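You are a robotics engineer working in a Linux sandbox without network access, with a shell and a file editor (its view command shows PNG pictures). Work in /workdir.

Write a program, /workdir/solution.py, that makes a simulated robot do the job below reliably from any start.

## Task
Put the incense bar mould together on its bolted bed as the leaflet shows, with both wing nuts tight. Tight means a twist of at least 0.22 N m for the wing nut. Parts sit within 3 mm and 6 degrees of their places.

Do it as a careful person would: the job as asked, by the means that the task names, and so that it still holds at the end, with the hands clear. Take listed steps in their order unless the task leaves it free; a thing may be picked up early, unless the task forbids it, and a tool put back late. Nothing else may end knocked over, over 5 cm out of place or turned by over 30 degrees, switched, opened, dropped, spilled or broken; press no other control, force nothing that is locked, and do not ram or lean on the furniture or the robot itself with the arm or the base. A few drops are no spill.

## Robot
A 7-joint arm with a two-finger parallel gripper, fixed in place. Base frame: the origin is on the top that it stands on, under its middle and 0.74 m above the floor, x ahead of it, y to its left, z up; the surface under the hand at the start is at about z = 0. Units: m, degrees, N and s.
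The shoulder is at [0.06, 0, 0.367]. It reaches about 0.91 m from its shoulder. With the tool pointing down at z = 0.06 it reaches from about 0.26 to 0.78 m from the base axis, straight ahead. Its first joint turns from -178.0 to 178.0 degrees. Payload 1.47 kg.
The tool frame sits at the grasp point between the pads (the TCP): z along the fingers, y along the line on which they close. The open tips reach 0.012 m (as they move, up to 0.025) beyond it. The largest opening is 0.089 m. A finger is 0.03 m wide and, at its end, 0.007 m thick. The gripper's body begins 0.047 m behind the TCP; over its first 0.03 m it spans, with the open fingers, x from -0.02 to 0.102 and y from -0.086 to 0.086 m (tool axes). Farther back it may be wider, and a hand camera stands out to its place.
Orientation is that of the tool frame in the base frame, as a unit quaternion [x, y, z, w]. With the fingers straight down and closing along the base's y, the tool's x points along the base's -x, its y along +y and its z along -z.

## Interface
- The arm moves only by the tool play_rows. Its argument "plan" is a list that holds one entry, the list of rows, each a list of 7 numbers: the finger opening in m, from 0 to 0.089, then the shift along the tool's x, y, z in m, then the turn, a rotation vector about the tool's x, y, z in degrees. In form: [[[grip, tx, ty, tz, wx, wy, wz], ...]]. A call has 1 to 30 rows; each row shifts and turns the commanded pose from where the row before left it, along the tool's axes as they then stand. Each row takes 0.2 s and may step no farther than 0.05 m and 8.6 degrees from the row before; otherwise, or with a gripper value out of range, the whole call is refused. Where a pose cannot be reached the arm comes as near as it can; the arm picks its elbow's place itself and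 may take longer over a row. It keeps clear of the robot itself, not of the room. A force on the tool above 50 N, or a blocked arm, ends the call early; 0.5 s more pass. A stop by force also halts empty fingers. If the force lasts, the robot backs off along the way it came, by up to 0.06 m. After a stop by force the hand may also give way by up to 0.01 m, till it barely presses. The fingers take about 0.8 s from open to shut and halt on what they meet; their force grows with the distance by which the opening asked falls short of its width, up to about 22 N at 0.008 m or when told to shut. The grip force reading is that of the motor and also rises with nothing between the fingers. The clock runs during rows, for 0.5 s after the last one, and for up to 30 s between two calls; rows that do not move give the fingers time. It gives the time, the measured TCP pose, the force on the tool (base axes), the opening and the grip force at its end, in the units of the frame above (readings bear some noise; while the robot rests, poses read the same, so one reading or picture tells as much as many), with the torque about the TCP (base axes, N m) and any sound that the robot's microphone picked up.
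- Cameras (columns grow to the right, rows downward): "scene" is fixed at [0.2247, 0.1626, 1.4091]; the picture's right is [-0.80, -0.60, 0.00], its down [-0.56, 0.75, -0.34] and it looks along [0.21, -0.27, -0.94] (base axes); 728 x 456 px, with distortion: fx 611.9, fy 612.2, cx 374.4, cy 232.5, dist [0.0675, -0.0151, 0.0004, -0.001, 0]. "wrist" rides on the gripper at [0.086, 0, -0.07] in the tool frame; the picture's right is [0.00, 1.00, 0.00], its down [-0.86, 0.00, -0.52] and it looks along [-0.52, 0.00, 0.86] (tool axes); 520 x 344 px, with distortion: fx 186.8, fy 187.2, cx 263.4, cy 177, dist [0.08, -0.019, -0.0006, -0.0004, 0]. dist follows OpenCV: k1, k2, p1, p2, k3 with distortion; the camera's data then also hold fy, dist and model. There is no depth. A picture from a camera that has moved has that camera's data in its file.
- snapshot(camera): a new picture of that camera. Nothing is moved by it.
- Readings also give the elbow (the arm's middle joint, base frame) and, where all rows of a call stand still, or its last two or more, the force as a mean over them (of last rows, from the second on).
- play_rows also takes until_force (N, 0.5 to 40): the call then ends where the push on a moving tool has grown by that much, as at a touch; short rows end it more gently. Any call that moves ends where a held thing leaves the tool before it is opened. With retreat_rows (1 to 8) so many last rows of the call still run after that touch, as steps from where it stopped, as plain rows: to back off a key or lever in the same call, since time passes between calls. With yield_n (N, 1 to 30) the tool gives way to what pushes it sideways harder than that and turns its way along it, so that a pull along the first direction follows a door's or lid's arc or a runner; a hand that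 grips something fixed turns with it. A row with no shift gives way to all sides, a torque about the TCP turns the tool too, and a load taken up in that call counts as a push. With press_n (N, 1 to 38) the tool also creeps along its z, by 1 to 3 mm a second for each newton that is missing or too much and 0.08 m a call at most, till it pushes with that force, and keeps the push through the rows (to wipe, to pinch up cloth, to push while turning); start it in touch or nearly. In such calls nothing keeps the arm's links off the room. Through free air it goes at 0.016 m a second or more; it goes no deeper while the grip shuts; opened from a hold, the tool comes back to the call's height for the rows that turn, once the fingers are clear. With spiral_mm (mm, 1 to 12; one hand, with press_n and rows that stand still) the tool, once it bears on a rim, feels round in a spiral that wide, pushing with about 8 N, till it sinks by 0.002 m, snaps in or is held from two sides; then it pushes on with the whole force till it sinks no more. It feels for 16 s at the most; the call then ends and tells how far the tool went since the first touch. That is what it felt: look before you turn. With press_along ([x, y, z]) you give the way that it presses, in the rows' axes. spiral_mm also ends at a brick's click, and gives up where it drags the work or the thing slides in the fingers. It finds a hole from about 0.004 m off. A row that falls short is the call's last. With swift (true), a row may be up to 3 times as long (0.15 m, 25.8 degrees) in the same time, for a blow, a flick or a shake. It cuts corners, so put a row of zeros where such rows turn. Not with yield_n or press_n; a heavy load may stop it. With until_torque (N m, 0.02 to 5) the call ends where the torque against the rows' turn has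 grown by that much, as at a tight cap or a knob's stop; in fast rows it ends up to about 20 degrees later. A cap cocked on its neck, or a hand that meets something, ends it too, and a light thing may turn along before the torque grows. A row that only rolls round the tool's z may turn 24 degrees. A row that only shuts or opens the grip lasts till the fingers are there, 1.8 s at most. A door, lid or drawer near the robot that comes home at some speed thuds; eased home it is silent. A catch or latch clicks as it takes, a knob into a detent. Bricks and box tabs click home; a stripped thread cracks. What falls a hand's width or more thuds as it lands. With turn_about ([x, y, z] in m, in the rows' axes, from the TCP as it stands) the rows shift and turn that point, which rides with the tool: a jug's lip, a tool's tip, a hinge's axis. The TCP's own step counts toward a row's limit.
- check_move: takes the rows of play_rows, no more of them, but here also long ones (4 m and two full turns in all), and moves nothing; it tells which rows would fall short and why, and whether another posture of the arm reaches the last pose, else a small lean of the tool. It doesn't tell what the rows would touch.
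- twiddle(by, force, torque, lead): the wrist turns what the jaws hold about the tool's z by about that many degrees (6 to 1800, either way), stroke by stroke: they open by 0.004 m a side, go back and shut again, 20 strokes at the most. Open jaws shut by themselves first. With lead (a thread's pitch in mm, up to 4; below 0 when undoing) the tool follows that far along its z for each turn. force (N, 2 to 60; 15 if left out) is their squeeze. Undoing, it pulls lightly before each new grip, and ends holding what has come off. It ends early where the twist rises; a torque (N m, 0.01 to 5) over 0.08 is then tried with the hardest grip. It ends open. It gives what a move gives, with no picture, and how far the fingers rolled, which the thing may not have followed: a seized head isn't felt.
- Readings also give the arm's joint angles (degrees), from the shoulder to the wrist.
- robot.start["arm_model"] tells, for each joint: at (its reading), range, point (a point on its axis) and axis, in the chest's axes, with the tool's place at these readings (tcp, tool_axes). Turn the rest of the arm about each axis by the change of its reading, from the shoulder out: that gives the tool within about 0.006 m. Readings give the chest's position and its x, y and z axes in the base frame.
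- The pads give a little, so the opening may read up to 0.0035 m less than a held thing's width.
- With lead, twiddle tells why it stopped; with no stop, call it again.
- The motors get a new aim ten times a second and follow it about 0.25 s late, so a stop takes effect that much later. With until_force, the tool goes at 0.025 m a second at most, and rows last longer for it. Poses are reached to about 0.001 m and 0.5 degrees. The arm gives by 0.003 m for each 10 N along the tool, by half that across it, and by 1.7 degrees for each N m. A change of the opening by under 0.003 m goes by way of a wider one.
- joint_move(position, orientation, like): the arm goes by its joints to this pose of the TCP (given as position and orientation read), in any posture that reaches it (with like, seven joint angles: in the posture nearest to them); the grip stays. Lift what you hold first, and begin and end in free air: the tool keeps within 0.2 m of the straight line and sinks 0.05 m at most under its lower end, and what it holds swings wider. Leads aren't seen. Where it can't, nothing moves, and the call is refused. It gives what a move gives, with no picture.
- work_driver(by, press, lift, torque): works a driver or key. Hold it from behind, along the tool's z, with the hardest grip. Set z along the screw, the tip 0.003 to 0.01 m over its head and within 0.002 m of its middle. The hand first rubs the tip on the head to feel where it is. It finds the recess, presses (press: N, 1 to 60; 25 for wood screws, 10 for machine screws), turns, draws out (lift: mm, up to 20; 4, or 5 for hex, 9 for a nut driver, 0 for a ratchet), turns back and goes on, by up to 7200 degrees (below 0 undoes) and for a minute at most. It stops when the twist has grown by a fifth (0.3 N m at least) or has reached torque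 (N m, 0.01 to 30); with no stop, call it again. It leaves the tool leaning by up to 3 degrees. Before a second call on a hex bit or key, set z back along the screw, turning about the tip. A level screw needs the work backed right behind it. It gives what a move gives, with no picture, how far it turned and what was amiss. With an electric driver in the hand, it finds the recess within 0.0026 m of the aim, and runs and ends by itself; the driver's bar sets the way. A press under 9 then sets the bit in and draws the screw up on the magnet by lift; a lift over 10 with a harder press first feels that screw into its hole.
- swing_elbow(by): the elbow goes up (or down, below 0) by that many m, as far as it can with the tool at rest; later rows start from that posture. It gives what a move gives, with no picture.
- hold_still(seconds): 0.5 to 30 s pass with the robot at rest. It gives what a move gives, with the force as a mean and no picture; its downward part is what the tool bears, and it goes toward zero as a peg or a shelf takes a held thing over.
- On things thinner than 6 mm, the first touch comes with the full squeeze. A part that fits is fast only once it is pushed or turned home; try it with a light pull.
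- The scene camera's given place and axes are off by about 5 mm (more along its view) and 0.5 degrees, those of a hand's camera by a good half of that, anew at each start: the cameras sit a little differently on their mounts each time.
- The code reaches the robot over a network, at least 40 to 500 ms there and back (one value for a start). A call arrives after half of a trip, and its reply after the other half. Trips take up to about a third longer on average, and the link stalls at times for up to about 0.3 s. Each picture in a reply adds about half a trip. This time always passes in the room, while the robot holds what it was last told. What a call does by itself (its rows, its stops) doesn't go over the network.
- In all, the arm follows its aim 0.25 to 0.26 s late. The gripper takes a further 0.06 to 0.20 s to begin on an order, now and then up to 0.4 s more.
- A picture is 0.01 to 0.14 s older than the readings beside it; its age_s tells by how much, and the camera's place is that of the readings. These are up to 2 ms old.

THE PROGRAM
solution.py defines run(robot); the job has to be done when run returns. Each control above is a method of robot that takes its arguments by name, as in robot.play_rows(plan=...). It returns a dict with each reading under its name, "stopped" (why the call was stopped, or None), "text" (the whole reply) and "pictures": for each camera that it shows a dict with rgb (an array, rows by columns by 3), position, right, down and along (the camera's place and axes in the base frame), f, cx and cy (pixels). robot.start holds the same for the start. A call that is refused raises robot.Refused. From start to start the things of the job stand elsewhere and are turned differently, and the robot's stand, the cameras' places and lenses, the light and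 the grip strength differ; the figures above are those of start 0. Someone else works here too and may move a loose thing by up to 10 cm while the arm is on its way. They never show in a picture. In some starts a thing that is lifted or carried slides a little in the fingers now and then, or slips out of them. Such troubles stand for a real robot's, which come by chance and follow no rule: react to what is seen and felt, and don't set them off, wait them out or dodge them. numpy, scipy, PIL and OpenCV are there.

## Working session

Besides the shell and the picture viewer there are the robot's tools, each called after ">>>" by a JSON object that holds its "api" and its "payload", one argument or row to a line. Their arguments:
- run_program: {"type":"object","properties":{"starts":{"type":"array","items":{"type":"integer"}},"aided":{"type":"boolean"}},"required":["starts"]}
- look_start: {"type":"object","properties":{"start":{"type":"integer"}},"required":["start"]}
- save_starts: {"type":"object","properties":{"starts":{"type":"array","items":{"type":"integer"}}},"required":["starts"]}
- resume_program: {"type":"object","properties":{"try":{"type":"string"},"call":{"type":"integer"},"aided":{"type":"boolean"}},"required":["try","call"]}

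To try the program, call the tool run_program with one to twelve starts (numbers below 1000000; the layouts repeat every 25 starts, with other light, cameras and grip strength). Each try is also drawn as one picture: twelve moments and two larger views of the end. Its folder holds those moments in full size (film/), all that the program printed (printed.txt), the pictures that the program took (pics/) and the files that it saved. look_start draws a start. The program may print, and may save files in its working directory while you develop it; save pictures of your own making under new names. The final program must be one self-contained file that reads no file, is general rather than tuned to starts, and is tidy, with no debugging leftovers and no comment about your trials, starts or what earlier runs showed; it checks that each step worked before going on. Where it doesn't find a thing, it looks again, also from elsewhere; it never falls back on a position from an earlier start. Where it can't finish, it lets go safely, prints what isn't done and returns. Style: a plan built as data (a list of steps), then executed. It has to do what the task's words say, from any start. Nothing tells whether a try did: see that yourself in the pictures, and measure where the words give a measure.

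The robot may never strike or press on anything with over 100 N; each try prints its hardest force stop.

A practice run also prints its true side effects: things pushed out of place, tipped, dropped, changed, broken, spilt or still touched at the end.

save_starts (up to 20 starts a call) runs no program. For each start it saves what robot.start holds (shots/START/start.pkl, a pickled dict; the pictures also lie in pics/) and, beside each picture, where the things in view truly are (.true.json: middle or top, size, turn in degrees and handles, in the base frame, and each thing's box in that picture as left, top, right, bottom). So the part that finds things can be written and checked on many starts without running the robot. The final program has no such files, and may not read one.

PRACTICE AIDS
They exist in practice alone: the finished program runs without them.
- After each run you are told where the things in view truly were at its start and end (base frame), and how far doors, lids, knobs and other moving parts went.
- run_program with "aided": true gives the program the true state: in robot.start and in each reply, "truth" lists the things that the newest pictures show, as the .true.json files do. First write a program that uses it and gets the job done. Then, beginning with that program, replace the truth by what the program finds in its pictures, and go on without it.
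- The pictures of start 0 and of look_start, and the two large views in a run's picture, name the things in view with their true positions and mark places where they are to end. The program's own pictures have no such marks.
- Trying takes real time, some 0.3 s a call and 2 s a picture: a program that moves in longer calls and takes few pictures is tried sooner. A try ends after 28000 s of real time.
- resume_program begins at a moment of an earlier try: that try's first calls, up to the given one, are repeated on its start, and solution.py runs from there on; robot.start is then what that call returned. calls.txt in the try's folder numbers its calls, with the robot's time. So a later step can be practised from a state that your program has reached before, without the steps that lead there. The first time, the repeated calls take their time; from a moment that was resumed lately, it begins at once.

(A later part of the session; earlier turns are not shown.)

```bash
cd /workdir; cat src/f_arm.py src/h_grasp.py; cat dev/hooks.py dev/tail1.py dev/force.py; cat dev/sm.py dev/lg.sh
```

```text
# ---------------------------------------------------------------- the arm

WRIST_RADIUS = 0.065


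def wrist_of(hand):
    """Where the arm's wrist is for this hand pose, with the elbow up, and the direction from it to the hand."""
    flange = hand[:3, 3] - 0.247 * hand[:3, 2]
    outward = (flange - SHOULDER) * [1, 1, 0]
    outward = outward - (outward @ hand[:3, 2]) * hand[:3, 2]
    outward /= np.linalg.norm(outward)
    return flange - 0.076 * outward, outward


def wrist_state(hand):
    """The distance from the shoulder to the wrist, and the last joint's angle."""
    wrist, outward = wrist_of(hand)
    return np.linalg.norm(wrist - SHOULDER), np.degrees(np.arctan2(-outward @ hand[:3, 1], outward @ hand[:3, 0]))


def strain(hand):
    """0 for a pose that the arm reaches with ease, growing towards its limits and infinite beyond."""
    span, roll = wrist_state(hand)
    if not 0.148 < span < 0.642 or abs(roll) > 163:
        return np.inf
    return 60 * max(0.18 - span, span - 0.60, 0) + max(abs(roll) - 120, 0) / 20


def gaze(target, height, yaw, lean=0.0):
    """The hand pose from which the camera, at this height, shows the target clear of the fingers."""
    hand = hand_pose((0, 0, 0), yaw, lean)
    ray = hand[:3, :3] @ [-0.3, 0, 1]
    hand[:3, 3] = target + ray * (height - target[2]) / ray[2] - (hand @ MOUNT)[:3, 3]
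    return hand


def overhead(target, height):
    """A gaze with the camera's side away from the robot, leaning as the distance needs."""
    radius = np.linalg.norm(target[:2] - SHOULDER[:2])
    return gaze(target, height, azimuth(pose(target)), np.interp(radius, [0.15, 0.35, 0.55, 0.8], [-5, 15, 20, 38]))


def azimuth(T):
    return np.degrees(np.arctan2(T[1, 3] - SHOULDER[1], T[0, 3] - SHOULDER[0]))


def polar(hand):
    """A hand pose as seen from the shoulder: radius, azimuth, height, yaw, and its lean as a rotation vector."""
    local = pose(yaw=-azimuth(hand)) @ hand
    lean = swing(-UP, local[:3, 2])
    radius = np.linalg.norm(hand[:2, 3] - SHOULDER[:2])
    return np.r_[radius, azimuth(hand), hand[2, 3], yaw_of(turn(-lean) @ local), lean]


def aloft(hand):
    """A pose in the free air over the bench, with the bearing and the roll of this one."""
    _, bearing, _, yaw, *_ = polar(hand)
    return pose(SHOULDER * [1, 1, 0], bearing) @ hand_pose((0.42, 0, 0.33), yaw)


def sweep(A, B, fineness=1):
    """Poses from A to B round the shoulder, turning the way that the last joint's range allows."""
    def cartesian(v):
        turned = motion(np.r_[v[0], 0, v[2], v[4:]]) @ hand_pose((0, 0, 0), v[3])
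        return pose(SHOULDER * [1, 1, 0], v[1]) @ turned

    a, b = polar(A), polar(B)
    change = abs(b - a)
    length = np.linalg.norm([change[0], max(a[0], b[0]) * np.radians(change[1]), change[2]])
    leaning = np.linalg.norm(change[4:]) + np.radians(change[1]) * max(np.linalg.norm(a[4:]), np.linalg.norm(b[4:]))
    angle = abs(b[1] + b[3] - a[1] - a[3]) + np.degrees(leaning)
    count = fineness * int(np.ceil(max(length / 0.035, angle / 7.5, 1)))
    return [cartesian(a + (b - a) * k / count) for k in range(1, count + 1)]


def line(A, B, step=0.03, angle=8.0):
    """Poses on the straight way from A to B."""
    v = as_motion(inv(A) @ B)
    count = int(np.ceil(max(np.linalg.norm(v[:3]) / step, np.degrees(np.linalg.norm(v[3:])) / angle, 1)))
    return [A @ motion(v * k / count) for k in range(1, count + 1)]


class Arm:
    """Moves the hand through absolute poses, and keeps the newest readings."""

    def __init__(self, robot):
        self.robot = robot
        self.lens = Lens()
        self.grip = WIDEST
        self.holding = 0.0      # the width of what the fingers carry
        self.bias = np.zeros(3)
        self.equations = np.c_[np.diag([0.1, 0.1, 0.05, 0.3, 0.3, 5]), np.zeros(6)]
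        self.read(robot.start)

    def read(self, reply):
        self.reply = reply
        self.hand = np.eye(4)
        self.hand[:3, :3] = Rotation.from_quat(reply["orientation"]).as_matrix()
        self.hand[:3, 3] = reply["position"] + self.bias
        self.opening = reply["width"]
        self.force, self.torque = np.array(reply["ft_force"]), np.array(reply["ft_torque"])
        return reply.get("stopped")

    def call(self, control, **arguments):
        try:
            return getattr(self.robot, control)(**arguments)
        except self.robot.Refused as refusal:
            raise Setback(f"the robot refused a move ({refusal})") from refusal

    def play(self, rows, **options):
        """Plays rows of steps with the present grip; gives the reason if they were stopped."""
        for first in range(0, len(rows), 30):
            plan = [[self.grip, *map(float, row)] for row in rows[first:first + 30]]
            stopped = self.read(self.call("play_rows", plan=[plan], **options))
            if self.holding and self.opening < max(self.holding - 4 * MM, 1.5 * MM):
                self.holding = 0.0
                raise Setback("the part has slipped in the fingers or out of them")
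            if stopped:
                return stopped
        return None

    def follow(self, poses, rest=0, **options):
        steps = [as_motion(inv(a) @ b) for a, b in zip([self.hand] + poses, poses)]
        rows = [np.r_[v[:3], np.degrees(v[3:])] for v in steps] + [np.zeros(6)] * rest
        return self.play(rows, **options)

    def move(self, goal, step=0.03, **options):
        return self.follow(line(self.hand, goal, step), **options)

    def lift(self, dz, step=0.02, **options):
        return self.move(raised(self.hand, dz), step, **options)

    def settle(self, goal, point=(0, 0, 0)):
        """Brings a point of the hand to its goal, short of a touch. The arm stops on a grid, so steps are whole."""
        for _ in range(4):
            angles = np.degrees(as_motion(inv(self.hand) @ goal)[3:])
            angles = np.where(abs(angles) > 0.33, np.round(angles * 2) / 2, 0)
            aim = self.hand @ turn(np.radians(angles))
            shift = (apply(goal, point) - apply(aim, point)) / MM
            shift = np.where(abs(shift) > [0.6, 0.6, 1.2], np.round(shift), 0)
            if not (angles.any() or shift.any()) or np.linalg.norm(self.force) > 4:
                return
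            if self.move(pose(shift * MM) @ aim, step=0.01, rest=1):
                raise Setback("the hand met something")

    def set_grip(self, opening):
        self.grip, self.holding = float(np.clip(opening, 0.0, WIDEST)), 0.0
        self.play([np.zeros(6)] * 2)

    def unfold(self, goal):
        """Goes to goal by the joints, into the posture with the elbow up."""
        like = [azimuth(goal), 0.0, 0.0, 125.0, 0.0, 45.0, wrist_state(goal)[1]]
        self.read(self.call("joint_move", position=goal[:3, 3].tolist(), like=[float(q) for q in like],
                            orientation=Rotation.from_matrix(goal[:3, :3]).as_quat().tolist()))

    def look(self):
        """A new picture. Its camera data also tell the hand's pose more finely than the readings.

        The two differ by a shift of the mount, which turns with the hand, and by the readings' bias, which does not.
        """
        view = View(self.call("snapshot", camera="wrist")["pictures"]["wrist"], self.lens, self.opening)
        hand = view.given @ inv(MOUNT)
        self.equations = np.r_[self.equations, np.c_[hand[:3, :3], np.eye(3), hand[:3, 3] - self.reply["position"]]]
        shift, self.bias = np.linalg.lstsq(self.equations[:, :6], self.equations[:, 6], rcond=None)[0].reshape(2, 3)
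        self.lens.mount = pose(shift) @ MOUNT
        self.hand = view.hand
        return view


# ---------------------------------------------------------------- ways to hold a part

STEEPEST = 66           # degrees by which the fingers may lean when they take or put down a part


@dataclass
class Grasp:
    hand: np.ndarray    # the hand's pose in the part's frame
    width: float
    spare: float        # how much wider the fingers open on their way
    cost: float


SHUT = Grasp(None, 0, 0, 0)     # the empty hand, when it pushes


def lean_of(hand):
    return 180 - tilt_of(hand)


def seating_grasps(shape):
    """The ways to hold a part from above, as it is held on its way into its seat; the plainest first."""
    ways = []
    for lean, (rank, offset), (depth, tips), flip in itertools.product(
            (0, 15, -15, 30, -30, 45), enumerate(shape.offsets), enumerate(shape.tips), (0, 180)):
        dip = 15 * np.sin(np.radians(lean))
        hand = hand_pose(np.array([offset + dip, 0, tips + abs(dip)]) * MM, 0, lean)
        ways.append(Grasp(pose(yaw=flip) @ backed(hand, tip_depth(shape.width * MM)),
                          shape.width * MM, shape.spare * MM, abs(lean) / 12 + 0.3 * rank + depth))
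    return sorted(ways, key=lambda way: way.cost)


def pinches(shape, low, high, axis):
    """The ways to hold a block of a part between its two faces across this axis."""
    width = high[axis] - low[axis]
    spans = [np.arange(a + 0.5 * MM, b, 1 * MM) for a, b in zip(low, high)]
    spans[axis] = (low[axis] + high[axis]) / 2
    face = np.stack(np.meshgrid(*spans), -1).reshape(-1, 3)
    for side, angle in itertools.product((1, -1), np.radians(np.arange(0, 360, 15))):
        y = side * np.eye(3)[axis]
        z = np.roll([0, np.cos(angle), np.sin(angle)], axis)
        frame = pose(np.where(y == 0, shape.middle, spans[axis]))
        frame[:3, :3] = np.column_stack([np.cross(y, z), y, z])
        yield frame, width, apply(inv(frame), face)


def any_grasps(part):
    """All ways to hold a part as it lies; those that grip most of it, nearest its middle, cost least."""
    shape, offsets = part.shape, np.array([0, 6, -6, 12, -12, 20, -20, 30, -30, 45, -45, 62, -62]) * MM
    for (low, high), axis in itertools.product(shape.blocks, range(3)):
        if high[axis] - low[axis] > WIDEST - 0.012:
            continue
        for frame, width, face in pinches(shape, low, high, axis):
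            lean = lean_of(part.pose @ frame)
            for offset in offsets if lean < STEEPEST else ():
                strip = face[abs(face[:, 0] - offset) < 15 * MM]
                for bite in np.array([22, 16, 11, 7, 4.5, 2.5]) * MM if len(strip) else ():
                    depth = strip[:, 2].min() + bite
                    touch = strip[strip[:, 2] < depth]
                    if len(touch) >= 25 and bite < np.ptp(strip[:, 2]) + 5 * MM:
                        hand = frame @ pose((offset, 0, depth - tip_depth(width)))
                        cost = (lean / 35) ** 2 + abs(touch[:, 0].mean()) / 0.02 + 100 / len(touch) + 5 * MM / bite
                        yield Grasp(hand, width, 12 * MM, cost)
                        yield Grasp(hand, width, 6 * MM, cost + 2)


def wing_grasps(part):
    """The way to hold a nut that lies on its side, with one wing down: by both wing tips, with level fingers."""
    if part.shape is NUT and abs(part.pose[2, 1]) > 0.7:
        tips = apply(part.pose, np.array([(20, 0, 16.5), (-20, 0, 16.5)]) * MM)
        level = max(tips[:, 2].min() - 2 * MM, 1.1 * MM) + tip_depth(NUT.size[0])
        hand = hand_pose((*tips.mean(axis=0)[:2], level), np.degrees(np.arctan2(part.pose[1, 2], part.pose[0, 2])))
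        yield Grasp(inv(part.pose) @ hand @ pose((8 * MM, 0, 0)), 41 * MM, 12 * MM, 0)


def can_topple(shape, grasp):
    """Whether this is a wall held by its two long edges, near its middle."""
    return shape is WALL and abs(grasp.hand[1, 2]) > 0.99 and abs(grasp.hand[0, 3]) < 8 * MM and grasp.width > 0.02


def attitude(shape, held):
    """How best to put down a part that is held like this: the cost, and its pose over the table's origin.

    It is stood upright, or nearly so, if the hand can lean that far; else it is laid on its side or let fall onto it.
    """
    wrist, ways = -held[2, :3], [(np.inf, None)]
    wrong, tipping = (0, 0) if shape.reversible else (40, 45)
    for up, cost, lax in ((UP, 0, shape.lax), (-UP, wrong, shape.lax),
                          ((0, 1, 0), 10, tipping), ((0, -1, 0), 10, tipping)):
        towards = swing(up, wrist)
        lean = np.degrees(np.linalg.norm(towards))
        eased = np.clip(lean - 45, 0, lax)
        if lean - eased < STEEPEST:
            T = turn(swing(apply(turn(towards * eased / max(lean, 1e-9)), up), UP + [1e-6, 0, 0]))
            lowest = apply(T, corners(shape.solids))[:, 2].min()
            fall = max(lowest - apply(T @ inv(held), corners(hand_solids(0.03)))[:, 2].min() + 1 * MM, 0)
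            shift = np.r_[-apply(T, shape.middle)[:2], fall - lowest]
            ways.append((cost + ((lean - eased) / 35) ** 2 + eased / 10 + fall / (1.5 * MM), pose(shift) @ T))
    return min(ways, key=lambda way: way[0])


import pickle,time as _t,traceback,os,sys
LOG=open('log.txt','w',buffering=1); VIEWS=[]; NCALL=[0]; TRUTH=[None]; LOCS=[]
np.set_printoptions(precision=1,suppress=True,linewidth=200)
def say(*a): print(*a,file=LOG)
_print=print
def print(*a,**k):
    _print(*a,**k) if 'file' in k or 'Stopped' in a[0] or 'Traceback' in a[0] else 0
    if 'file' not in k: _print('PRINT #%d'%NCALL[0],*a,file=LOG)
def fm(T): 
    v=as_motion(T); return '%s %s'%(np.round(v[:3]*1000,1),np.round(np.degrees(v[3:]),1))
class Spy:
    def __init__(s,r): s.r=r; s.start=r.start; s.Refused=r.Refused
    def __getattr__(s,n):
        def f(**k):
            o=getattr(s.r,n)(**k); NCALL[0]+=1
            if 'truth' in o: TRUTH[0]=o['truth']
            if 'position' in o:
                snd=[l for l in o['text'].split('\n') if l.split(':')[0] not in ('time_s','position','orientation','ft_force','ft_torque','width','finger_force','joint angles','elbow','chest position','chest axes',"joints allow a turn about the tool's z of") and not l.startswith('ft_')]
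                rows=np.array(k['plan'][0]) if 'plan' in k else np.zeros((1,7))
                say('  #%d t%.0f %s n%d d%s r%s'%(NCALL[0],o['time_s'],n[:4],len(rows),np.round(rows[:,1:4].sum(0)*1000,1),np.round(rows[:,4:].sum(0),1)),{a:b for a,b in k.items() if a not in('plan','position','orientation','like')} or '',
                    'p',np.round(np.array(o['position'])*1000,1),'F',o['ft_force'],'T',o['ft_torque'],'w%.1f'%(o['width']*1000),'J',np.round(o['joint angles']).astype(int),*[l[:150] for l in snd])
            return o
        return f
_look=Arm.look
def look(s):
    v=_look(s); v.n=NCALL[0]; VIEWS.append((NCALL[0],v.raw.astype(np.uint8),v.given,v.focus,v.centre,v.dist,v.opening,TRUTH[0])); return v
Arm.look=look
FITS=[]
_fit=fit
def note(who,shape,views,T,f):
    say('  fit',who,shape.name,[v.n for v in views],'m%.2f s%.2f'%(f.match,f.seen),'moved',fm(inv(T)@f.pose))
    FITS.append((who,shape.name,[v.n for v in views],T,f.pose,f.match,f.seen))
def fit(shape,T,views,*a,**k):
    f=_fit(shape,T,views,*a,**k); who=sys._getframe(1).f_code.co_name; who=sys._getframe(2).f_code.co_name if who=='<genexpr>' else who
    if who.startswith('check_'): note(who,shape,views,T,f)
    return f
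_fit_held=fit_held
def fit_held(shape,T,view):
    f=_fit_held(shape,T,view); note('check_hold',shape,[view],T,f); return f
def state(bench):
    arm=bench.arm
    return dict(bed=bench.bed,fixtures={k:v[:2] for k,v in bench.fixtures.items()},bare=bench.bare,parts=[(p.shape.name,p.pose,p.seat,p.held) for p in bench.parts],err=arm.lens.error,gain=arm.lens.gain,n=NCALL[0])
_recover=Bench.recover
MERITS=[]
_appraise=Bench.appraise
def appraise(s,*a):
    r=_appraise(s,*a); MERITS.append(r[0]); return r
Bench.appraise=appraise
def recover(s,shape,T,*a):
    st=state(s); n=NCALL[0]; t=_t.process_time(); MERITS.clear(); r=_recover(s,shape,T,*a); p=s.parts[-1]
    LOCS.append((shape.name,T,[v[0] for v in VIEWS if v[0]>n],st,p.pose if r else None))
    say('recover',shape.name,np.round(T[:3,3]*1000),LOCS[-1][2],r,'m%.2f'%max(MERITS),'cpu %.0f'%(_t.process_time()-t),*([np.round(apply(inv(s.bed),p.pose[:3,3])*1000),'up',np.round(p.pose[2,:3],1),'snap' if not p.views else '',true_of(p)] if r else []))
    return r
Bench.recover=recover
def trace(cls,*names):
    for n in names:
        def mk(n,g):
            def f(s,*a,**k):
                if n=='relay' and not a[0]: return False
                say(n,*[x.name if isinstance(x,Shape) else x.shape.name for x in a if isinstance(x,(Shape,Part))]); t=_t.process_time()
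                if n=='grip': H=a[0].pose@a[1].hand; say('  at',np.round(a[0].pose[:3,3]*1000),'grasp',fm(a[1].hand),'w%.0f+%.0f'%(a[1].width*1000,a[1].spare*1000),'lean %.0f'%lean_of(H),'span/roll',np.round(np.multiply(wrist_state(H),[1000,1])))
                r=g(s,*a,**k)
                if n=='choose': say('  drop',r and r[3]*1000,'cpu %.1f'%(_t.process_time()-t))
                elif isinstance(r,(bool,np.bool_)): say('  ->',n,r)
                return r
            return f
        if hasattr(cls,n): setattr(cls,n,mk(n,getattr(cls,n)))
def dump(bench): pickle.dump((state(bench),VIEWS,FITS,LOCS),open('views.pkl','wb'))
trace(Fitter,'choose','fit_part','fit_nut','grip','insert','enter','lower','let_go','check_seat','start_nut','tighten','relay','topple','put_down','regroup','feels_seated','drag')
TN={'liner':'mould liner','wall':'mould wall'}
def true_of(part,T=None):
    T=part.pose if T is None else T
    c=apply(T,[0,0,part.shape.size[2]/2]); ts=[t for t in TRUTH[0] or [] if t['name']==TN.get(part.shape.name,part.shape.name)]
    if not ts: return ''
    t=min(ts,key=lambda t:np.linalg.norm(t['centre']-c))
    return 'TRUE-belief %s tilt %s (belief %.1f)'%(np.round(T[:3,:3].T@(t['centre']-c)*1000,1),t.get('tilt'),tilt_of(T))
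def after(name):
    g=getattr(Fitter,name)
    def f(s,part,*a):
        r=g(s,part,*a); say('   ',name,true_of(part,None if part.held is None else s.arm.hand@part.held)); return r
    setattr(Fitter,name,f)
after('check_hold'); after('check_seat')
_run=run; BENCH=[]
_init=Bench.__init__
def init(s,*a): _init(s,*a); BENCH.append(s)
Bench.__init__=init
def run(robot):
    try: _run(Spy(robot))
    except Exception: print(traceback.format_exc())
    finally: dump(BENCH[0])
# practice only: lets go of carried parts now and then
_travel=Bench.travel; FORCED={}
def travel(s,goal,load=None,down=True):
    arm=s.arm
    if not hasattr(s,'frng'): s.frng=np.random.default_rng(int(VIEWS[0][1].sum()))
    if load is None or sys._getframe(1).f_code.co_name not in ('insert','start_nut') or FORCED.get(load.shape.name,0)>=FMAX.get(load.shape.name,1) or s.frng.random()>FP or distance(arm.hand,goal)<.03:
        return _travel(s,goal,load,down)
    FORCED[load.shape.name]=FORCED.get(load.shape.name,0)+1
    def follow(poses,rest=0,**o):
        steps=[as_motion(inv(a)@b) for a,b in zip([arm.hand]+poses,poses)]
        n=int(s.frng.uniform(FLO,1.02)*len(steps)); n=min(n,len(steps)-1); say('FORCED DROP',load.shape.name,n,len(steps))
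        rows=[[0. if i<n else min(arm.opening+.008,.089),*map(float,v[:3]),*map(float,np.degrees(v[3:]))] for i,v in enumerate(steps)][:n+2]
        for k in range(0,len(rows),30): arm.read(arm.call('play_rows',plan=[rows[k:k+30]]))
        arm.grip=rows[-1][0]; arm.holding=0; arm.play([np.zeros(6)]*2)
        load.pose,load.held=arm.hand@load.held,None; s.lose(load)
        raise Setback('forced drop')
    arm.follow=follow
    try: _travel(s,goal,load,down)
    finally: del arm.follow
Bench.travel=travel
FP=.5; FLO=.1; FMAX={'wall':2,'rammer':1,'wing nut':3}
import sys,glob,re,numpy as np
for f in sorted(glob.glob(f'/workdir/runs/{sys.argv[1]}*/log.txt')):
    t=open(f).read(); out=[]; n=0; J=[]; Fm=(0,0)
    for l in t.split('\n'):
        m=re.match(r'  #(\d+) t(\d+).* F (\[[^]]*\]).* J \[([^]]*)\]',l)
        if m: n=int(m[1]); T=m[2]; J.append([int(x) for x in m[4].split()]); Fm=max(Fm,(round(float(np.linalg.norm(eval(m[3])))),n))
        if l.startswith('FORCED'): out.append('\n   DROP '+' '.join(l.split()[2:-2]))
        elif l.startswith('PRINT') and 'forced' not in l and 'Done' not in l: out.append('\n     #%d '%n+l.split(' ',2)[2][:110].replace('Setback: ','')+'')
        elif l.startswith('recover'):
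            m=re.search(r'(True|False) m(-?[\d.]+)',l); k=re.search(r'TRUE-belief (\[[^]]*\]) tilt (\S+) \(belief ([\d.]+)',l)
            e=np.linalg.norm([float(x) for x in k[1][1:-1].split()]) if k else 0
            out.append('[%s%s%s]'%('t'+k[2] if k else 'NOT' if m[1]=='False' else '?',' m'+m[2] if float(m[2])<.8 else '',' ERR%.0f#%d'%(e,n) if e>3.5 else ''))
        elif l.split(' ')[0] in('relay','topple','drag') : out.append(l[:3])
        elif '-> enter False' in l or '-> lower False' in l: out.append(l.split()[1]+'F#%d'%n)
        elif 'Traceback' in l: out.append(t[t.index('Traceback'):][-600:])
    o2=[]; key=lambda x:re.sub(r'#\d+','',x)
    for x in out:
        if len(o2)>1 and key(x)==key(o2[-1])==key(o2[-2]) or sum(key(y)==key(x) for y in o2)>(2 if '#' in x and 'F#' not in x else 9 if 'F#' in x else 25): continue
        o2.append(x)
    out=o2; J=np.array(J[3:])
    print(f.split('/')[3],'done',t.count('Done:'),'t',T,'calls',n,'maxJ3',abs(J[:,2]).max(),'J5',abs(J[:,4]).max(),'Fmax',Fm,' '.join(out))
#!/bin/sh
# lg.sh RUN from to [J]  (call numbers)
awk -v a=$2 -v b=$3 '/^  #/{n=substr($1,2)+0} n>=a&&n<=b' /workdir/runs/$1/log.txt | { [ -z "$4" ] && sed 's/ J \[[^]]*\]//' || sed 's/ T \[[^]]*\]//'; } | sed 's/mean force.*//; s/ d\[0. 0. 0.\]//; s/ r\[[-0. ]*\]//; s/{.until_force.: \([0-9]*\)}/UF\1/; s/; the commanded.*//; s/the force on the tool changed.*/TOUCH/; s/ play//; s/stops so far: [0-9]*//; s/approached as far as the arm can//; s/  */ /g' | cut -c1-200
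```

```bash
cd /workdir; cat src/b_shapes.py src/d_fit.py
```

```text
# ---------------------------------------------------------------- drawings (mm)

def boxes(*spans):
    """Boxes given as (x0, x1, y0, y1, z0, z1), as an array of low and high corners in metres."""
    return np.sort(np.array(spans, float).reshape(-1, 3, 2), axis=2).transpose(0, 2, 1) * MM


def circle(x, y, radius, z, count=12):
    """A closed line, anticlockwise from above; a negative radius makes it run the other way."""
    turns = np.sign(radius) * np.linspace(0, 2 * np.pi, count + 1)
    return np.c_[x + abs(radius) * np.cos(turns), y + abs(radius) * np.sin(turns), np.full(count + 1, z)]


def depth_in(solids, points):
    """How far each point lies outside the nearest of these boxes; below zero inside one."""
    q = abs(points[:, None] - solids.mean(axis=1)) - (solids[:, 1] - solids[:, 0]) / 2
    return (np.linalg.norm(np.maximum(q, 0), axis=2) + np.minimum(q.max(axis=2), 0)).min(axis=1)


def blocked(solids, eye, points):
    """Whether one of the boxes stands between the eye and each point."""
    rays = points - eye
    t = (solids - eye)[None] / np.where(abs(rays) < 1e-9, 1e-9, rays)[:, None, None]
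    enter, leave = t.min(axis=2).max(axis=2), t.max(axis=2).min(axis=2)
    end = 1 - 1.5 * MM / np.linalg.norm(rays, axis=1)[:, None]
    return ((enter < leave) & (leave > 0) & (enter < end)).any(axis=1)


def corners(solids):
    return np.array([np.where(pick, high, low) for low, high in solids for pick in np.ndindex(2, 2, 2)])


def skin(solids, pitch=5 * MM):
    """Points all over the surfaces of these boxes."""
    points = []
    for low, high in solids:
        axes = [np.linspace(a, b, int(np.ceil((b - a) / pitch)) + 1) for a, b in zip(low, high)]
        grid = np.stack(np.meshgrid(*axes), -1).reshape(-1, 3)
        points.append(grid[((grid == low) | (grid == high)).any(axis=1)])
    return np.vstack(points)


def tip_depth(opening):
    """How far the fingertips reach beyond the TCP; they swing on links."""
    link = 56.7 * MM
    return 25.5 * MM - link + np.sqrt(link ** 2 - (opening / 2 - 8 * MM) ** 2)


def hand_solids(opening):
    """The fingers, their links, the gripper's body and the camera, in the tool frame."""
    w, tip = max(opening, 0.0) / 2 / MM, tip_depth(opening) / MM
    finger = [(15, w, w + 7, 42, 0), (10, w, w + 14, 42, 7), (17, w, w + 19, 60, 42),
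              (20, w - np.clip(w / 3 - 3, 0, 6), w + 30, 75, 55), (20, w, 0.73 * w + 54, 105, 59)]
    return boxes(*[(-x, x, side * y0, side * y1, tip - z0, tip - z1)
                   for x, y0, y1, z0, z1 in finger for side in (1, -1)],
                 (-27, 27, -52, 52, -80, -47), (-42, 42, -52, 52, -290, -80), (-58, -30, -30, 30, -125, -85),
                 (76, 112, -16, 16, -108, -66), (38, 90, -12, 12, -135, -90))


SHOULDER = np.array([0.06, 0.0, 0.367])
STAND = boxes((-140, 150, -135, 220, 57, 110), (-100, 100, -100, 100, 0, 57))
WIDEST = 0.089

BOLT_RADIUS = 6.5 * MM
BOLTS = np.array([(x, y, 15.0) for x in (113, -113) for y in (60.5, -60.5)]) * MM
PIN_TIPS = np.array([(x, y, 40.3) for x in (99, -99) for y in (18, -18)]) * MM
COLLARS = np.array([(0, 56, 75), (0, -56, 75)]) * MM
PLATE = boxes((-125, 125, -72.5, 72.5, 0, 12))
POSTS = boxes(*[(x - 6, x + 6, y - 6, y + 6, 10, z) for x, y, z in BOLTS / MM],
              *[(x - 2.5, x + 2.5, y - 2.5, y + 2.5, 10, z) for x, y, z in PIN_TIPS / MM],
              *[(-7.5, 7.5, y - 7.5, y + 7.5, 10, z) for _, y, z in COLLARS / MM],
              *[(-4, 4, y - 4, y + 4, z, 97.5) for _, y, z in COLLARS / MM])
REST = boxes((-62, 62, -25, 25, -14, -1))


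def rack_solids(y0, y1):
    """The rack's floor and its two rows of pegs, from y0 to y1."""
    return boxes((-65, 65, y0, y1, 0, 8), (42, 62, y0, y1, 8, 18), (-62, -42, y0, y1, 8, 18))


def oblong(x0, x1, half, z):
    """The outline of a level face from x0 to x1."""
    return [(x0, -half, z), (x1, -half, z), (x1, half, z), (x0, half, z), (x0, -half, z)]


def both_ends(*lines):
    return [np.array(line) * flip for line in lines for flip in ([1, 1, 1], [-1, -1, 1])]


def top(*lines):
    return [((0, 0, 1), line) for line in lines]


def bottom(*lines):
    return [((0, 0, -1), line[::-1]) for line in lines]


def flank(y, *right):
    """The face at this y, from the right half (x, z) of its outline, which runs upwards."""
    line = [(x, y, z) for x, z in right] + [(-x, y, z) for x, z in right[::-1]] + [(right[0][0], y, right[0][1])]
    return [((0, np.sign(y), 0), line[::-1] if y > 0 else line)]


def flanks(half, *right):
    return flank(half, *right) + flank(-half, *right)


def comb_plan(z, slot):
    line = [(-36, -12), (36, -12), (36, 12)]
    for x in (27, 9, -9, -27):
        line += [(x + slot / 2, 12), (x + slot / 2, 4), (x - slot / 2, 4), (x - slot / 2, 12)]
    return [(x, y, z) for x, y in line + [(-36, 12), (-36, -12)]], circle(18, -4, -3.5, z), circle(-18, -4, -3.5, z)


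def comb_teeth():
    tooth = np.array(flank(12, (6.5, 0), (6.5, 24), (5.2, 30))[0][1])
    return [((0, 1, 0), np.clip(tooth + (x, 0, 0), -36, 36)) for x in (-36, -18, 0, 18, 36)]


def wings():
    blade = [(8.2, 3), (11.5, 3), (20.3, 14), (20.3, 18.7), (17.5, 21.3), (12.5, 21.3), (8.2, 13)]
    lines = [[(x, -2.1, z) for x, z in blade], [(-x, -2.1, z) for x, z in blade[::-1]],
             [(-4, -7.8, 0), (4, -7.8, 0)], [(4, -7.8, 11.3), (-4, -7.8, 11.3)]]
    return [((0, -side, 0), np.array(line) * [side, side, 1]) for line in lines for side in (1, -1)]


@dataclass(eq=False)
class Shape:
    """A kind of thing. Its origin is the middle of its underside, and x runs along it."""
    name: str
    paint: tuple            # colour of a face that looks up, where the table is (100, 100, 100)
    solids: np.ndarray
    faces: list             # (normal, outline); outlines run anticlockwise, seen from outside
    blocks: np.ndarray = None   # what the fingers may take it by, if not its solids
    levels: tuple = (0,)    # heights at which it may stand at first
    period: int = 180       # the turn about z after which it looks the same
    reversible: bool = False    # whether it is the same upside down
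    lax: float = 0          # the tilt from which it still falls upright
    width: float = 0        # across y, where the fingers take it to its seat
    spare: float = 0        # how much wider they open on their way
    tips: tuple = (0,)      # how far above its underside the fingertips may be then
    offsets: tuple = (0,)   # and how far along it from its middle
    entry: float = 0        # how far above its seat it meets the pins, slots or studs
    slotted: bool = False   # whether it has to go in between the two combs

    def __post_init__(self):
        points, tangents, normals = [], [], []
        for normal, line in self.faces:
            for a, b in itertools.pairwise(np.array(line, float)):
                length = np.linalg.norm(b - a)
                count = max(1, round(length / (1.2 if length < 20 else 3.0)))
                points += [a + (b - a) * (k + 0.5) / count for k in range(count)]
                tangents += [(b - a) / length] * count
                normals += [normal] * count
        self.rim, self.tangents, self.normals = np.array(points) * MM, np.array(tangents), np.array(normals, float)
        self.inward = np.cross(self.normals, self.tangents)
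        lengthwise = abs(self.tangents[:, 0]) > 0.7
        self.blocks = self.solids if self.blocks is None else self.blocks
        self.size = np.ptp(corners(self.solids), axis=0)
        self.middle = corners(self.solids[:1]).mean(axis=0)
        self.sides, self.weight, outlines = np.unique(self.normals, axis=0), np.ones(len(self.rim)), []
        for normal in self.sides:
            face = (self.normals == normal).all(axis=1)
            self.weight[face & ~lengthwise] = max(1.0, 0.4 * (face & lengthwise).sum() / (face & ~lengthwise).sum())
            share = np.cumsum(self.weight * face)
            few = np.searchsorted(share, (np.arange(40) + 0.5) / 40 * share[-1])
            outlines.append(np.vstack([self.rim[few] - self.middle, self.tangents[few]]))
        self.outlines = np.array(outlines, np.float32)     # for each side: 40 points of its rim, then their tangents
        self.skin = skin(self.solids, max(4 * MM, self.size[0] / 40))


LINER = Shape("liner", (185, 180, 171), boxes((-110, 110, -30, 30, 0, 6)),
              top(oblong(-110, 110, 30, 6), *both_ends(circle(99, 18, -3.5, 6), circle(99, -18, -3.5, 6))),
              levels=(14, 0), reversible=True, lax=25,
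              width=60, spare=16, tips=(-1, 1.2), offsets=(36, 45, 60, -36), entry=28.5)
COMB = Shape("end comb", (72, 95, 135), boxes((-36, 36, -12, 12, 0, 30)),
             top(*comb_plan(30, 7.6)) + bottom(*comb_plan(0, 5)) + flank(-12, (36, 0), (36, 30)) + comb_teeth(),
             period=360, lax=12, width=24, spare=14, tips=(13, 19), offsets=(0, 18, -18), entry=22.5)
WALL = Shape("wall", (175, 170, 163), boxes((-90, 90, -2, 2, 0, 30)),
             top(oblong(-89, 89, 2, 30)) + flanks(2, (90, 0), (90, 30)),
             levels=(8,), reversible=True,
             width=4, spare=10, tips=(17, 21), offsets=(0, 12, 28, 45), entry=30, slotted=True)
RAMMER = Shape("rammer", (152, 118, 78),
               boxes((-82, 82, -6.5, 6.5, 0, 22), (-24, 24, -6.5, 6.5, 22, 26), (-18, 18, -6.5, 6.5, 26, 47)),
               top(oblong(-18, 18, 6.5, 47), *both_ends([(18, -6.5, 30), *oblong(30, 82, 6.5, 22)[:4], (18, 6.5, 30)]))
               + flanks(6.5, (82, 0), (82, 22), (30, 22), (18, 30), (18, 47)) + bottom(oblong(-82, 82, 6.5, 0)),
               levels=(8, 0), width=13, spare=12, tips=(34,), entry=30, slotted=True)
BAR = Shape("press bar", (138, 65, 59), boxes((-72, 72, -15, 15, 0, 12)),
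            top(oblong(-72, 72, 15, 12), *both_ends(circle(56, 0, -4.8, 12))) + flanks(15, (72, 0), (72, 12)),
            reversible=True, lax=45, width=30, spare=14, tips=(2.5,), offsets=(0, 15, -15, 30, -30), entry=22.5)
NUT = Shape("wing nut", (165, 140, 75),
            boxes((-7, 7, -7, 7, 0, 11), (9, 20, -2.1, 2.1, 6, 21), (-20, -9, -2.1, 2.1, 6, 21)),
            top(circle(0, 0, -4.45, 11.3, 16),
                *both_ends(circle(0, 0, 8.25, 11.3, 24)[2:11], oblong(12, 17.5, 2.1, 21.3)))
            + wings() + bottom(circle(0, 0, -4.45, 0, 16), *both_ends(circle(0, 0, 8.25, 0, 24)[2:11]),
                               *both_ends([(9, -2.1, 3), (20, -2.1, 14), (20, 2.1, 14), (9, 2.1, 3)])),
            blocks=boxes((-5, 5, -8.2, 8.2, 0, 11), (-20.5, 20.5, -2.1, 2.1, 12, 20)),
            lax=30, width=4.2, spare=14, tips=(13,), entry=10.5)
LEAFLET = Shape("leaflet", (165, 160, 152),
                boxes(*[(-210, 210, 0.53 * z + 1, 0.53 * z + 3, z - 11, z) for z in range(11, 265, 11)]),
                top([(-210, 140, 264), (-210, 0, 0), (210, 0, 0), (210, 140, 264)]), period=360)


# ---------------------------------------------------------------- fitting shapes to pictures

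ON_TABLE = np.array([10 * MM, 10 * MM, 0.05 * MM, 1e-4, 1e-4, 0.2])
IN_HAND = np.array([1.8 * MM, 0.7 * MM, 2.0 * MM, 0.005, 0.017, 0.008])
IN_SEAT = np.array([3 * MM, 3 * MM, 2 * MM, 0.03, 0.03, 0.03])
ANYHOW = np.array([5 * MM, 5 * MM, 5 * MM, 0.15, 0.1, 0.1])


@dataclass
class Fit:
    pose: np.ndarray
    match: float        # share of the edges in view that show where they should
    seen: float         # share of the edges that were in view
    stray: float = 0    # how far the pose is from the first guess, in spreads


def likeness(colours, paint, slack=1.0):
    """1 for this paint, or a brighter or purer shade of it; towards 0 for darker shades and other hues."""
    paint = np.asarray(paint)
    light, full = colours.sum(axis=-1, keepdims=True) + 1, paint.sum(axis=-1, keepdims=True) + 1
    hue, tint = colours / light - 1 / 3, paint / full - 1 / 3
    purity = (hue * tint).sum(axis=-1, keepdims=True) / ((tint * tint).sum(axis=-1, keepdims=True) + 1e-9)
    darker = np.minimum(np.log(light / full), 0)[..., 0] / 0.3
    stray = np.linalg.norm(hue - np.clip(purity, 1, 1.5) * tint, axis=-1) / 0.055
    return 1 / (1 + (darker ** 2 + stray ** 2) / slack ** 2)


def colours_at(view, pixels):
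    return sample(view.raw, pixels) * view.lens.gain


def lit(shape, T):
    """Which rim points belong to faces that look up."""
    return T[..., 2, :3] @ shape.normals.T > 0.6


def in_sight(view, shape, T, screens=()):
    """Which lit rim points the picture shows; screens are (pose, boxes) of things that may hide them."""
    points = apply(T, shape.rim)
    facing = ((apply(inv(T), view.camera[:3, 3]) - shape.rim) * shape.normals).sum(axis=1) > 0
    shown = lit(shape, T) & facing & view.in_frame(view.project(points), 3) & ~view.hidden(points)
    for place, solids in [(T, shape.solids + np.array([[0.3], [-0.3]]) * MM), *screens]:
        shown &= ~blocked(solids, apply(inv(place), view.camera[:3, 3]), apply(inv(place), points))
    return shown


def rim_pixels(view, shape, T, shown):
    """Pixels of these rim points, and the unit vectors that point from them into the face."""
    points = apply(T, shape.rim[shown])
    pixels = view.project(points)
    along = view.project(points + 0.2 * MM * shape.tangents[shown] @ T[:3, :3].T) - pixels
    along /= np.linalg.norm(along, axis=1, keepdims=True) + 1e-9
    return pixels, np.c_[along[:, 1], -along[:, 0]]


def find_edges(view, shape, T, shown, reach):
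    """For each rim point: the nearby edge pixel with the part's paint inside, its normal, and its clearness."""
    pixels, normals = rim_pixels(view, shape, T, shown)
    steps = np.arange(-reach - 2, reach + 2.01, 0.5)
    colours = colours_at(view, pixels[:, None] + normals[:, None] * steps[:, None])
    inside, outside = colours[:, 5:-1], colours[:, 1:-5]
    slack = np.interp(distance(T, view.camera), [0.15, 0.33], [2.4, 1.4])   # near the hand, parts lie in its shadow
    slope = np.linalg.norm(colours[:, 3:-1] - colours[:, 1:-3], axis=2)
    crest = (slope[:, 1:-1] >= slope[:, :-2]) & (slope[:, 1:-1] > slope[:, 2:])
    merit = crest * likeness(inside, shape.paint, slack) ** 2 * (1 - likeness(outside, inside))
    best = (merit * np.exp(-0.3 * (steps[3:-3] / reach) ** 2)).argmax(axis=1)
    each = np.arange(len(pixels))
    offset = steps[3:-3][best] + 0.5 * vertex(*(slope[each, best + k] for k in range(3)))
    return pixels + normals * offset[:, None], normals, np.clip(merit[each, best] / 0.12, 0, 1)


def fit(shape, T, views, spread=ON_TABLE, reach=4.0, screens=(), pivot=np.zeros(3), start=np.zeros(6)):
    """Refines the pose T; spread is how far each of its six freedoms may be off, in its own axes at the pivot.

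    A seventh freedom is by how many pixels blur makes the whole outline swell or shrink.
    """
    v, match, seen = np.r_[start / spread, 0], 0.0, 0.0
    spread, there, back = np.r_[spread, 0.4], T @ pose(pivot), pose(-pivot)
    for reach in (reach, max(reach / 2, 1.5), 1.5, 1.5):
        P = there @ motion(v * spread) @ back
        sights = [(view, in_sight(view, shape, P, screens)) for view in views]
        sights = [(view, shown) for view, shown in sights if shown.sum() >= 8]
        if not sights:
            return Fit(T, 0.0, 0.0)
        edges, normals, clear = map(np.concatenate, zip(*(find_edges(view, shape, P, shown, reach)
                                                         for view, shown in sights)))

        def gaps(v):
            points = apply(there @ motion(v * spread) @ back, shape.rim)
            pixels = np.vstack([view.project(points[shown]) for view, shown in sights])
            return ((pixels - edges) * normals).sum(axis=1) - v[6] * spread[6]

        for _ in range(3):
            gap = gaps(v)
            slopes = np.column_stack([(gaps(v + 1e-3 * e) - gap) / 1e-3 for e in np.eye(7)])
            weight = clear / (1 + (gap / (0.35 * reach)) ** 2)
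            v -= np.linalg.solve(slopes.T * weight @ slopes + np.eye(7), slopes.T * weight @ gap + v)
        share = np.concatenate([shape.weight[shown] for _, shown in sights])
        match = np.average(clear * (abs(gaps(v)) < 0.9), weights=share)
        seen = np.average(np.any([shown for _, shown in sights], axis=0), weights=shape.weight * lit(shape, P))
    return Fit(there @ motion(v * spread) @ back, match, seen, np.linalg.norm(v[:6]))


def best_of(shape, poses, view, screens=()):
    """Of these poses, the one whose rim has most of the part's paint inside and least outside."""
    poses = np.array(poses)
    shown = in_sight(view, shape, poses[0], screens)
    if not shown.any():
        return poses[0]
    step = 1.3 * distance(poses[0], view.camera) / view.focus[0] * shape.inward[shown]
    turns, shifts = poses[:, :3, :3].transpose(0, 2, 1), poses[:, None, :3, 3]
    inside, outside = (likeness(colours_at(view, view.project(points @ turns + shifts)), shape.paint)
                       for points in (shape.rim[shown] + step, shape.rim[shown] - step))
    return poses[((inside - outside) @ shape.weight[shown]).argmax()]


def along(T, reach, pitch):
    """T, and poses beside it along its x."""
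    return [T] + [T @ pose((x, 0, 0)) for x in np.arange(-reach, reach + 1e-6, pitch)]


def fit_held(shape, T, view):
    """Fits a part that was gripped at the pose T, and may since have sunk or swung between the pads."""
    pads = apply(inv(T) @ view.hand, (0, 0, 18 * MM))
    spread = IN_HAND * [1, 1, 1, 1, 1 + min(abs(pads[0]), 0.03) / 0.015, 1]
    fits = [fit(shape, T, [view], spread, 4, pivot=pads, start=(0, 0, sunk * MM, 0, np.radians(swung), 0))
            for sunk in (0, -4, 4, -8, 8) for swung in (0, 3.5, -3.5, 7, -7, 11, -11)]
    return max(fits, key=lambda found: found.match - 0.02 * min(found.stray, 4))


def spots_on_level(shape, view, level, count):
    """The likeliest places for this shape standing at this height, from a plan view of the picture."""
    pitch = max(2 * MM, shape.size[0] / 90)
    upper = lit(shape, pose())
    heights, counts = np.unique(shape.rim[upper, 2], return_counts=True)
    main = upper & (abs(shape.rim[:, 2] - heights[counts.argmax()]) < 4 * MM)
    middle = view.on_plane([[view.centre[0], 0.42 * view.size[1]]], level + heights[counts.argmax()])[0]
    axis = np.arange(-0.9 * view.camera[2, 3] - shape.size[0] / 4, 0.9 * view.camera[2, 3] + shape.size[0] / 4, pitch)
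    grid = middle + np.stack([*np.meshgrid(axis, axis), np.zeros((len(axis),) * 2)], -1)
    pixels = view.project(grid)
    plan = (likeness(colours_at(view, pixels), shape.paint) * view.in_frame(pixels, 0)).astype(np.float32)
    radius = int(np.linalg.norm(shape.rim[main, :2], axis=1).max() / pitch) + 3
    top, turn = np.zeros_like(plan), np.zeros_like(plan)
    for yaw in np.arange(0, shape.period, min(12.0, np.degrees(1.8 / radius))):
        stencil = np.zeros((2 * radius + 1,) * 2, np.float32)
        for side in (1, -1):
            cells = apply(pose(yaw=yaw), shape.rim[main] / pitch + side * 1.1 * shape.inward[main]) + radius
            np.add.at(stencil, tuple(np.round(cells[:, 1::-1]).astype(int).T), side / main.sum())
        score = cv2.filter2D(plan, -1, stencil, borderType=cv2.BORDER_CONSTANT)
        turn[score > top] = yaw
        top = np.maximum(top, score)
    for _ in range(count):
        row, column = np.unravel_index(top.argmax(), top.shape)
        if top[row, column] < 0.12:
            return
        spot = pose((*grid[row, column, :2], level), turn[row, column])
        top[(abs(apply(inv(spot), grid)[..., :2]) < shape.size[:2] / 2 + 6 * MM).all(axis=-1)] = 0
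        yield spot


def detect(shape, view, count):
    """Fits of this shape wherever the picture seems to show one."""
    fits = []
    for level in shape.levels:
        for T in spots_on_level(shape, view, level * MM, count):
            T = best_of(shape, [T @ pose(yaw=yaw) for yaw in range(0, shape.period, 12)], view)
            found = fit(shape, T, [view], reach=3)
            if found.match > 0.5:
                fits.append(fit(shape, best_of(shape, along(found.pose, 0.03, 1.5 * MM), view), [view], reach=2))
    return fits
```

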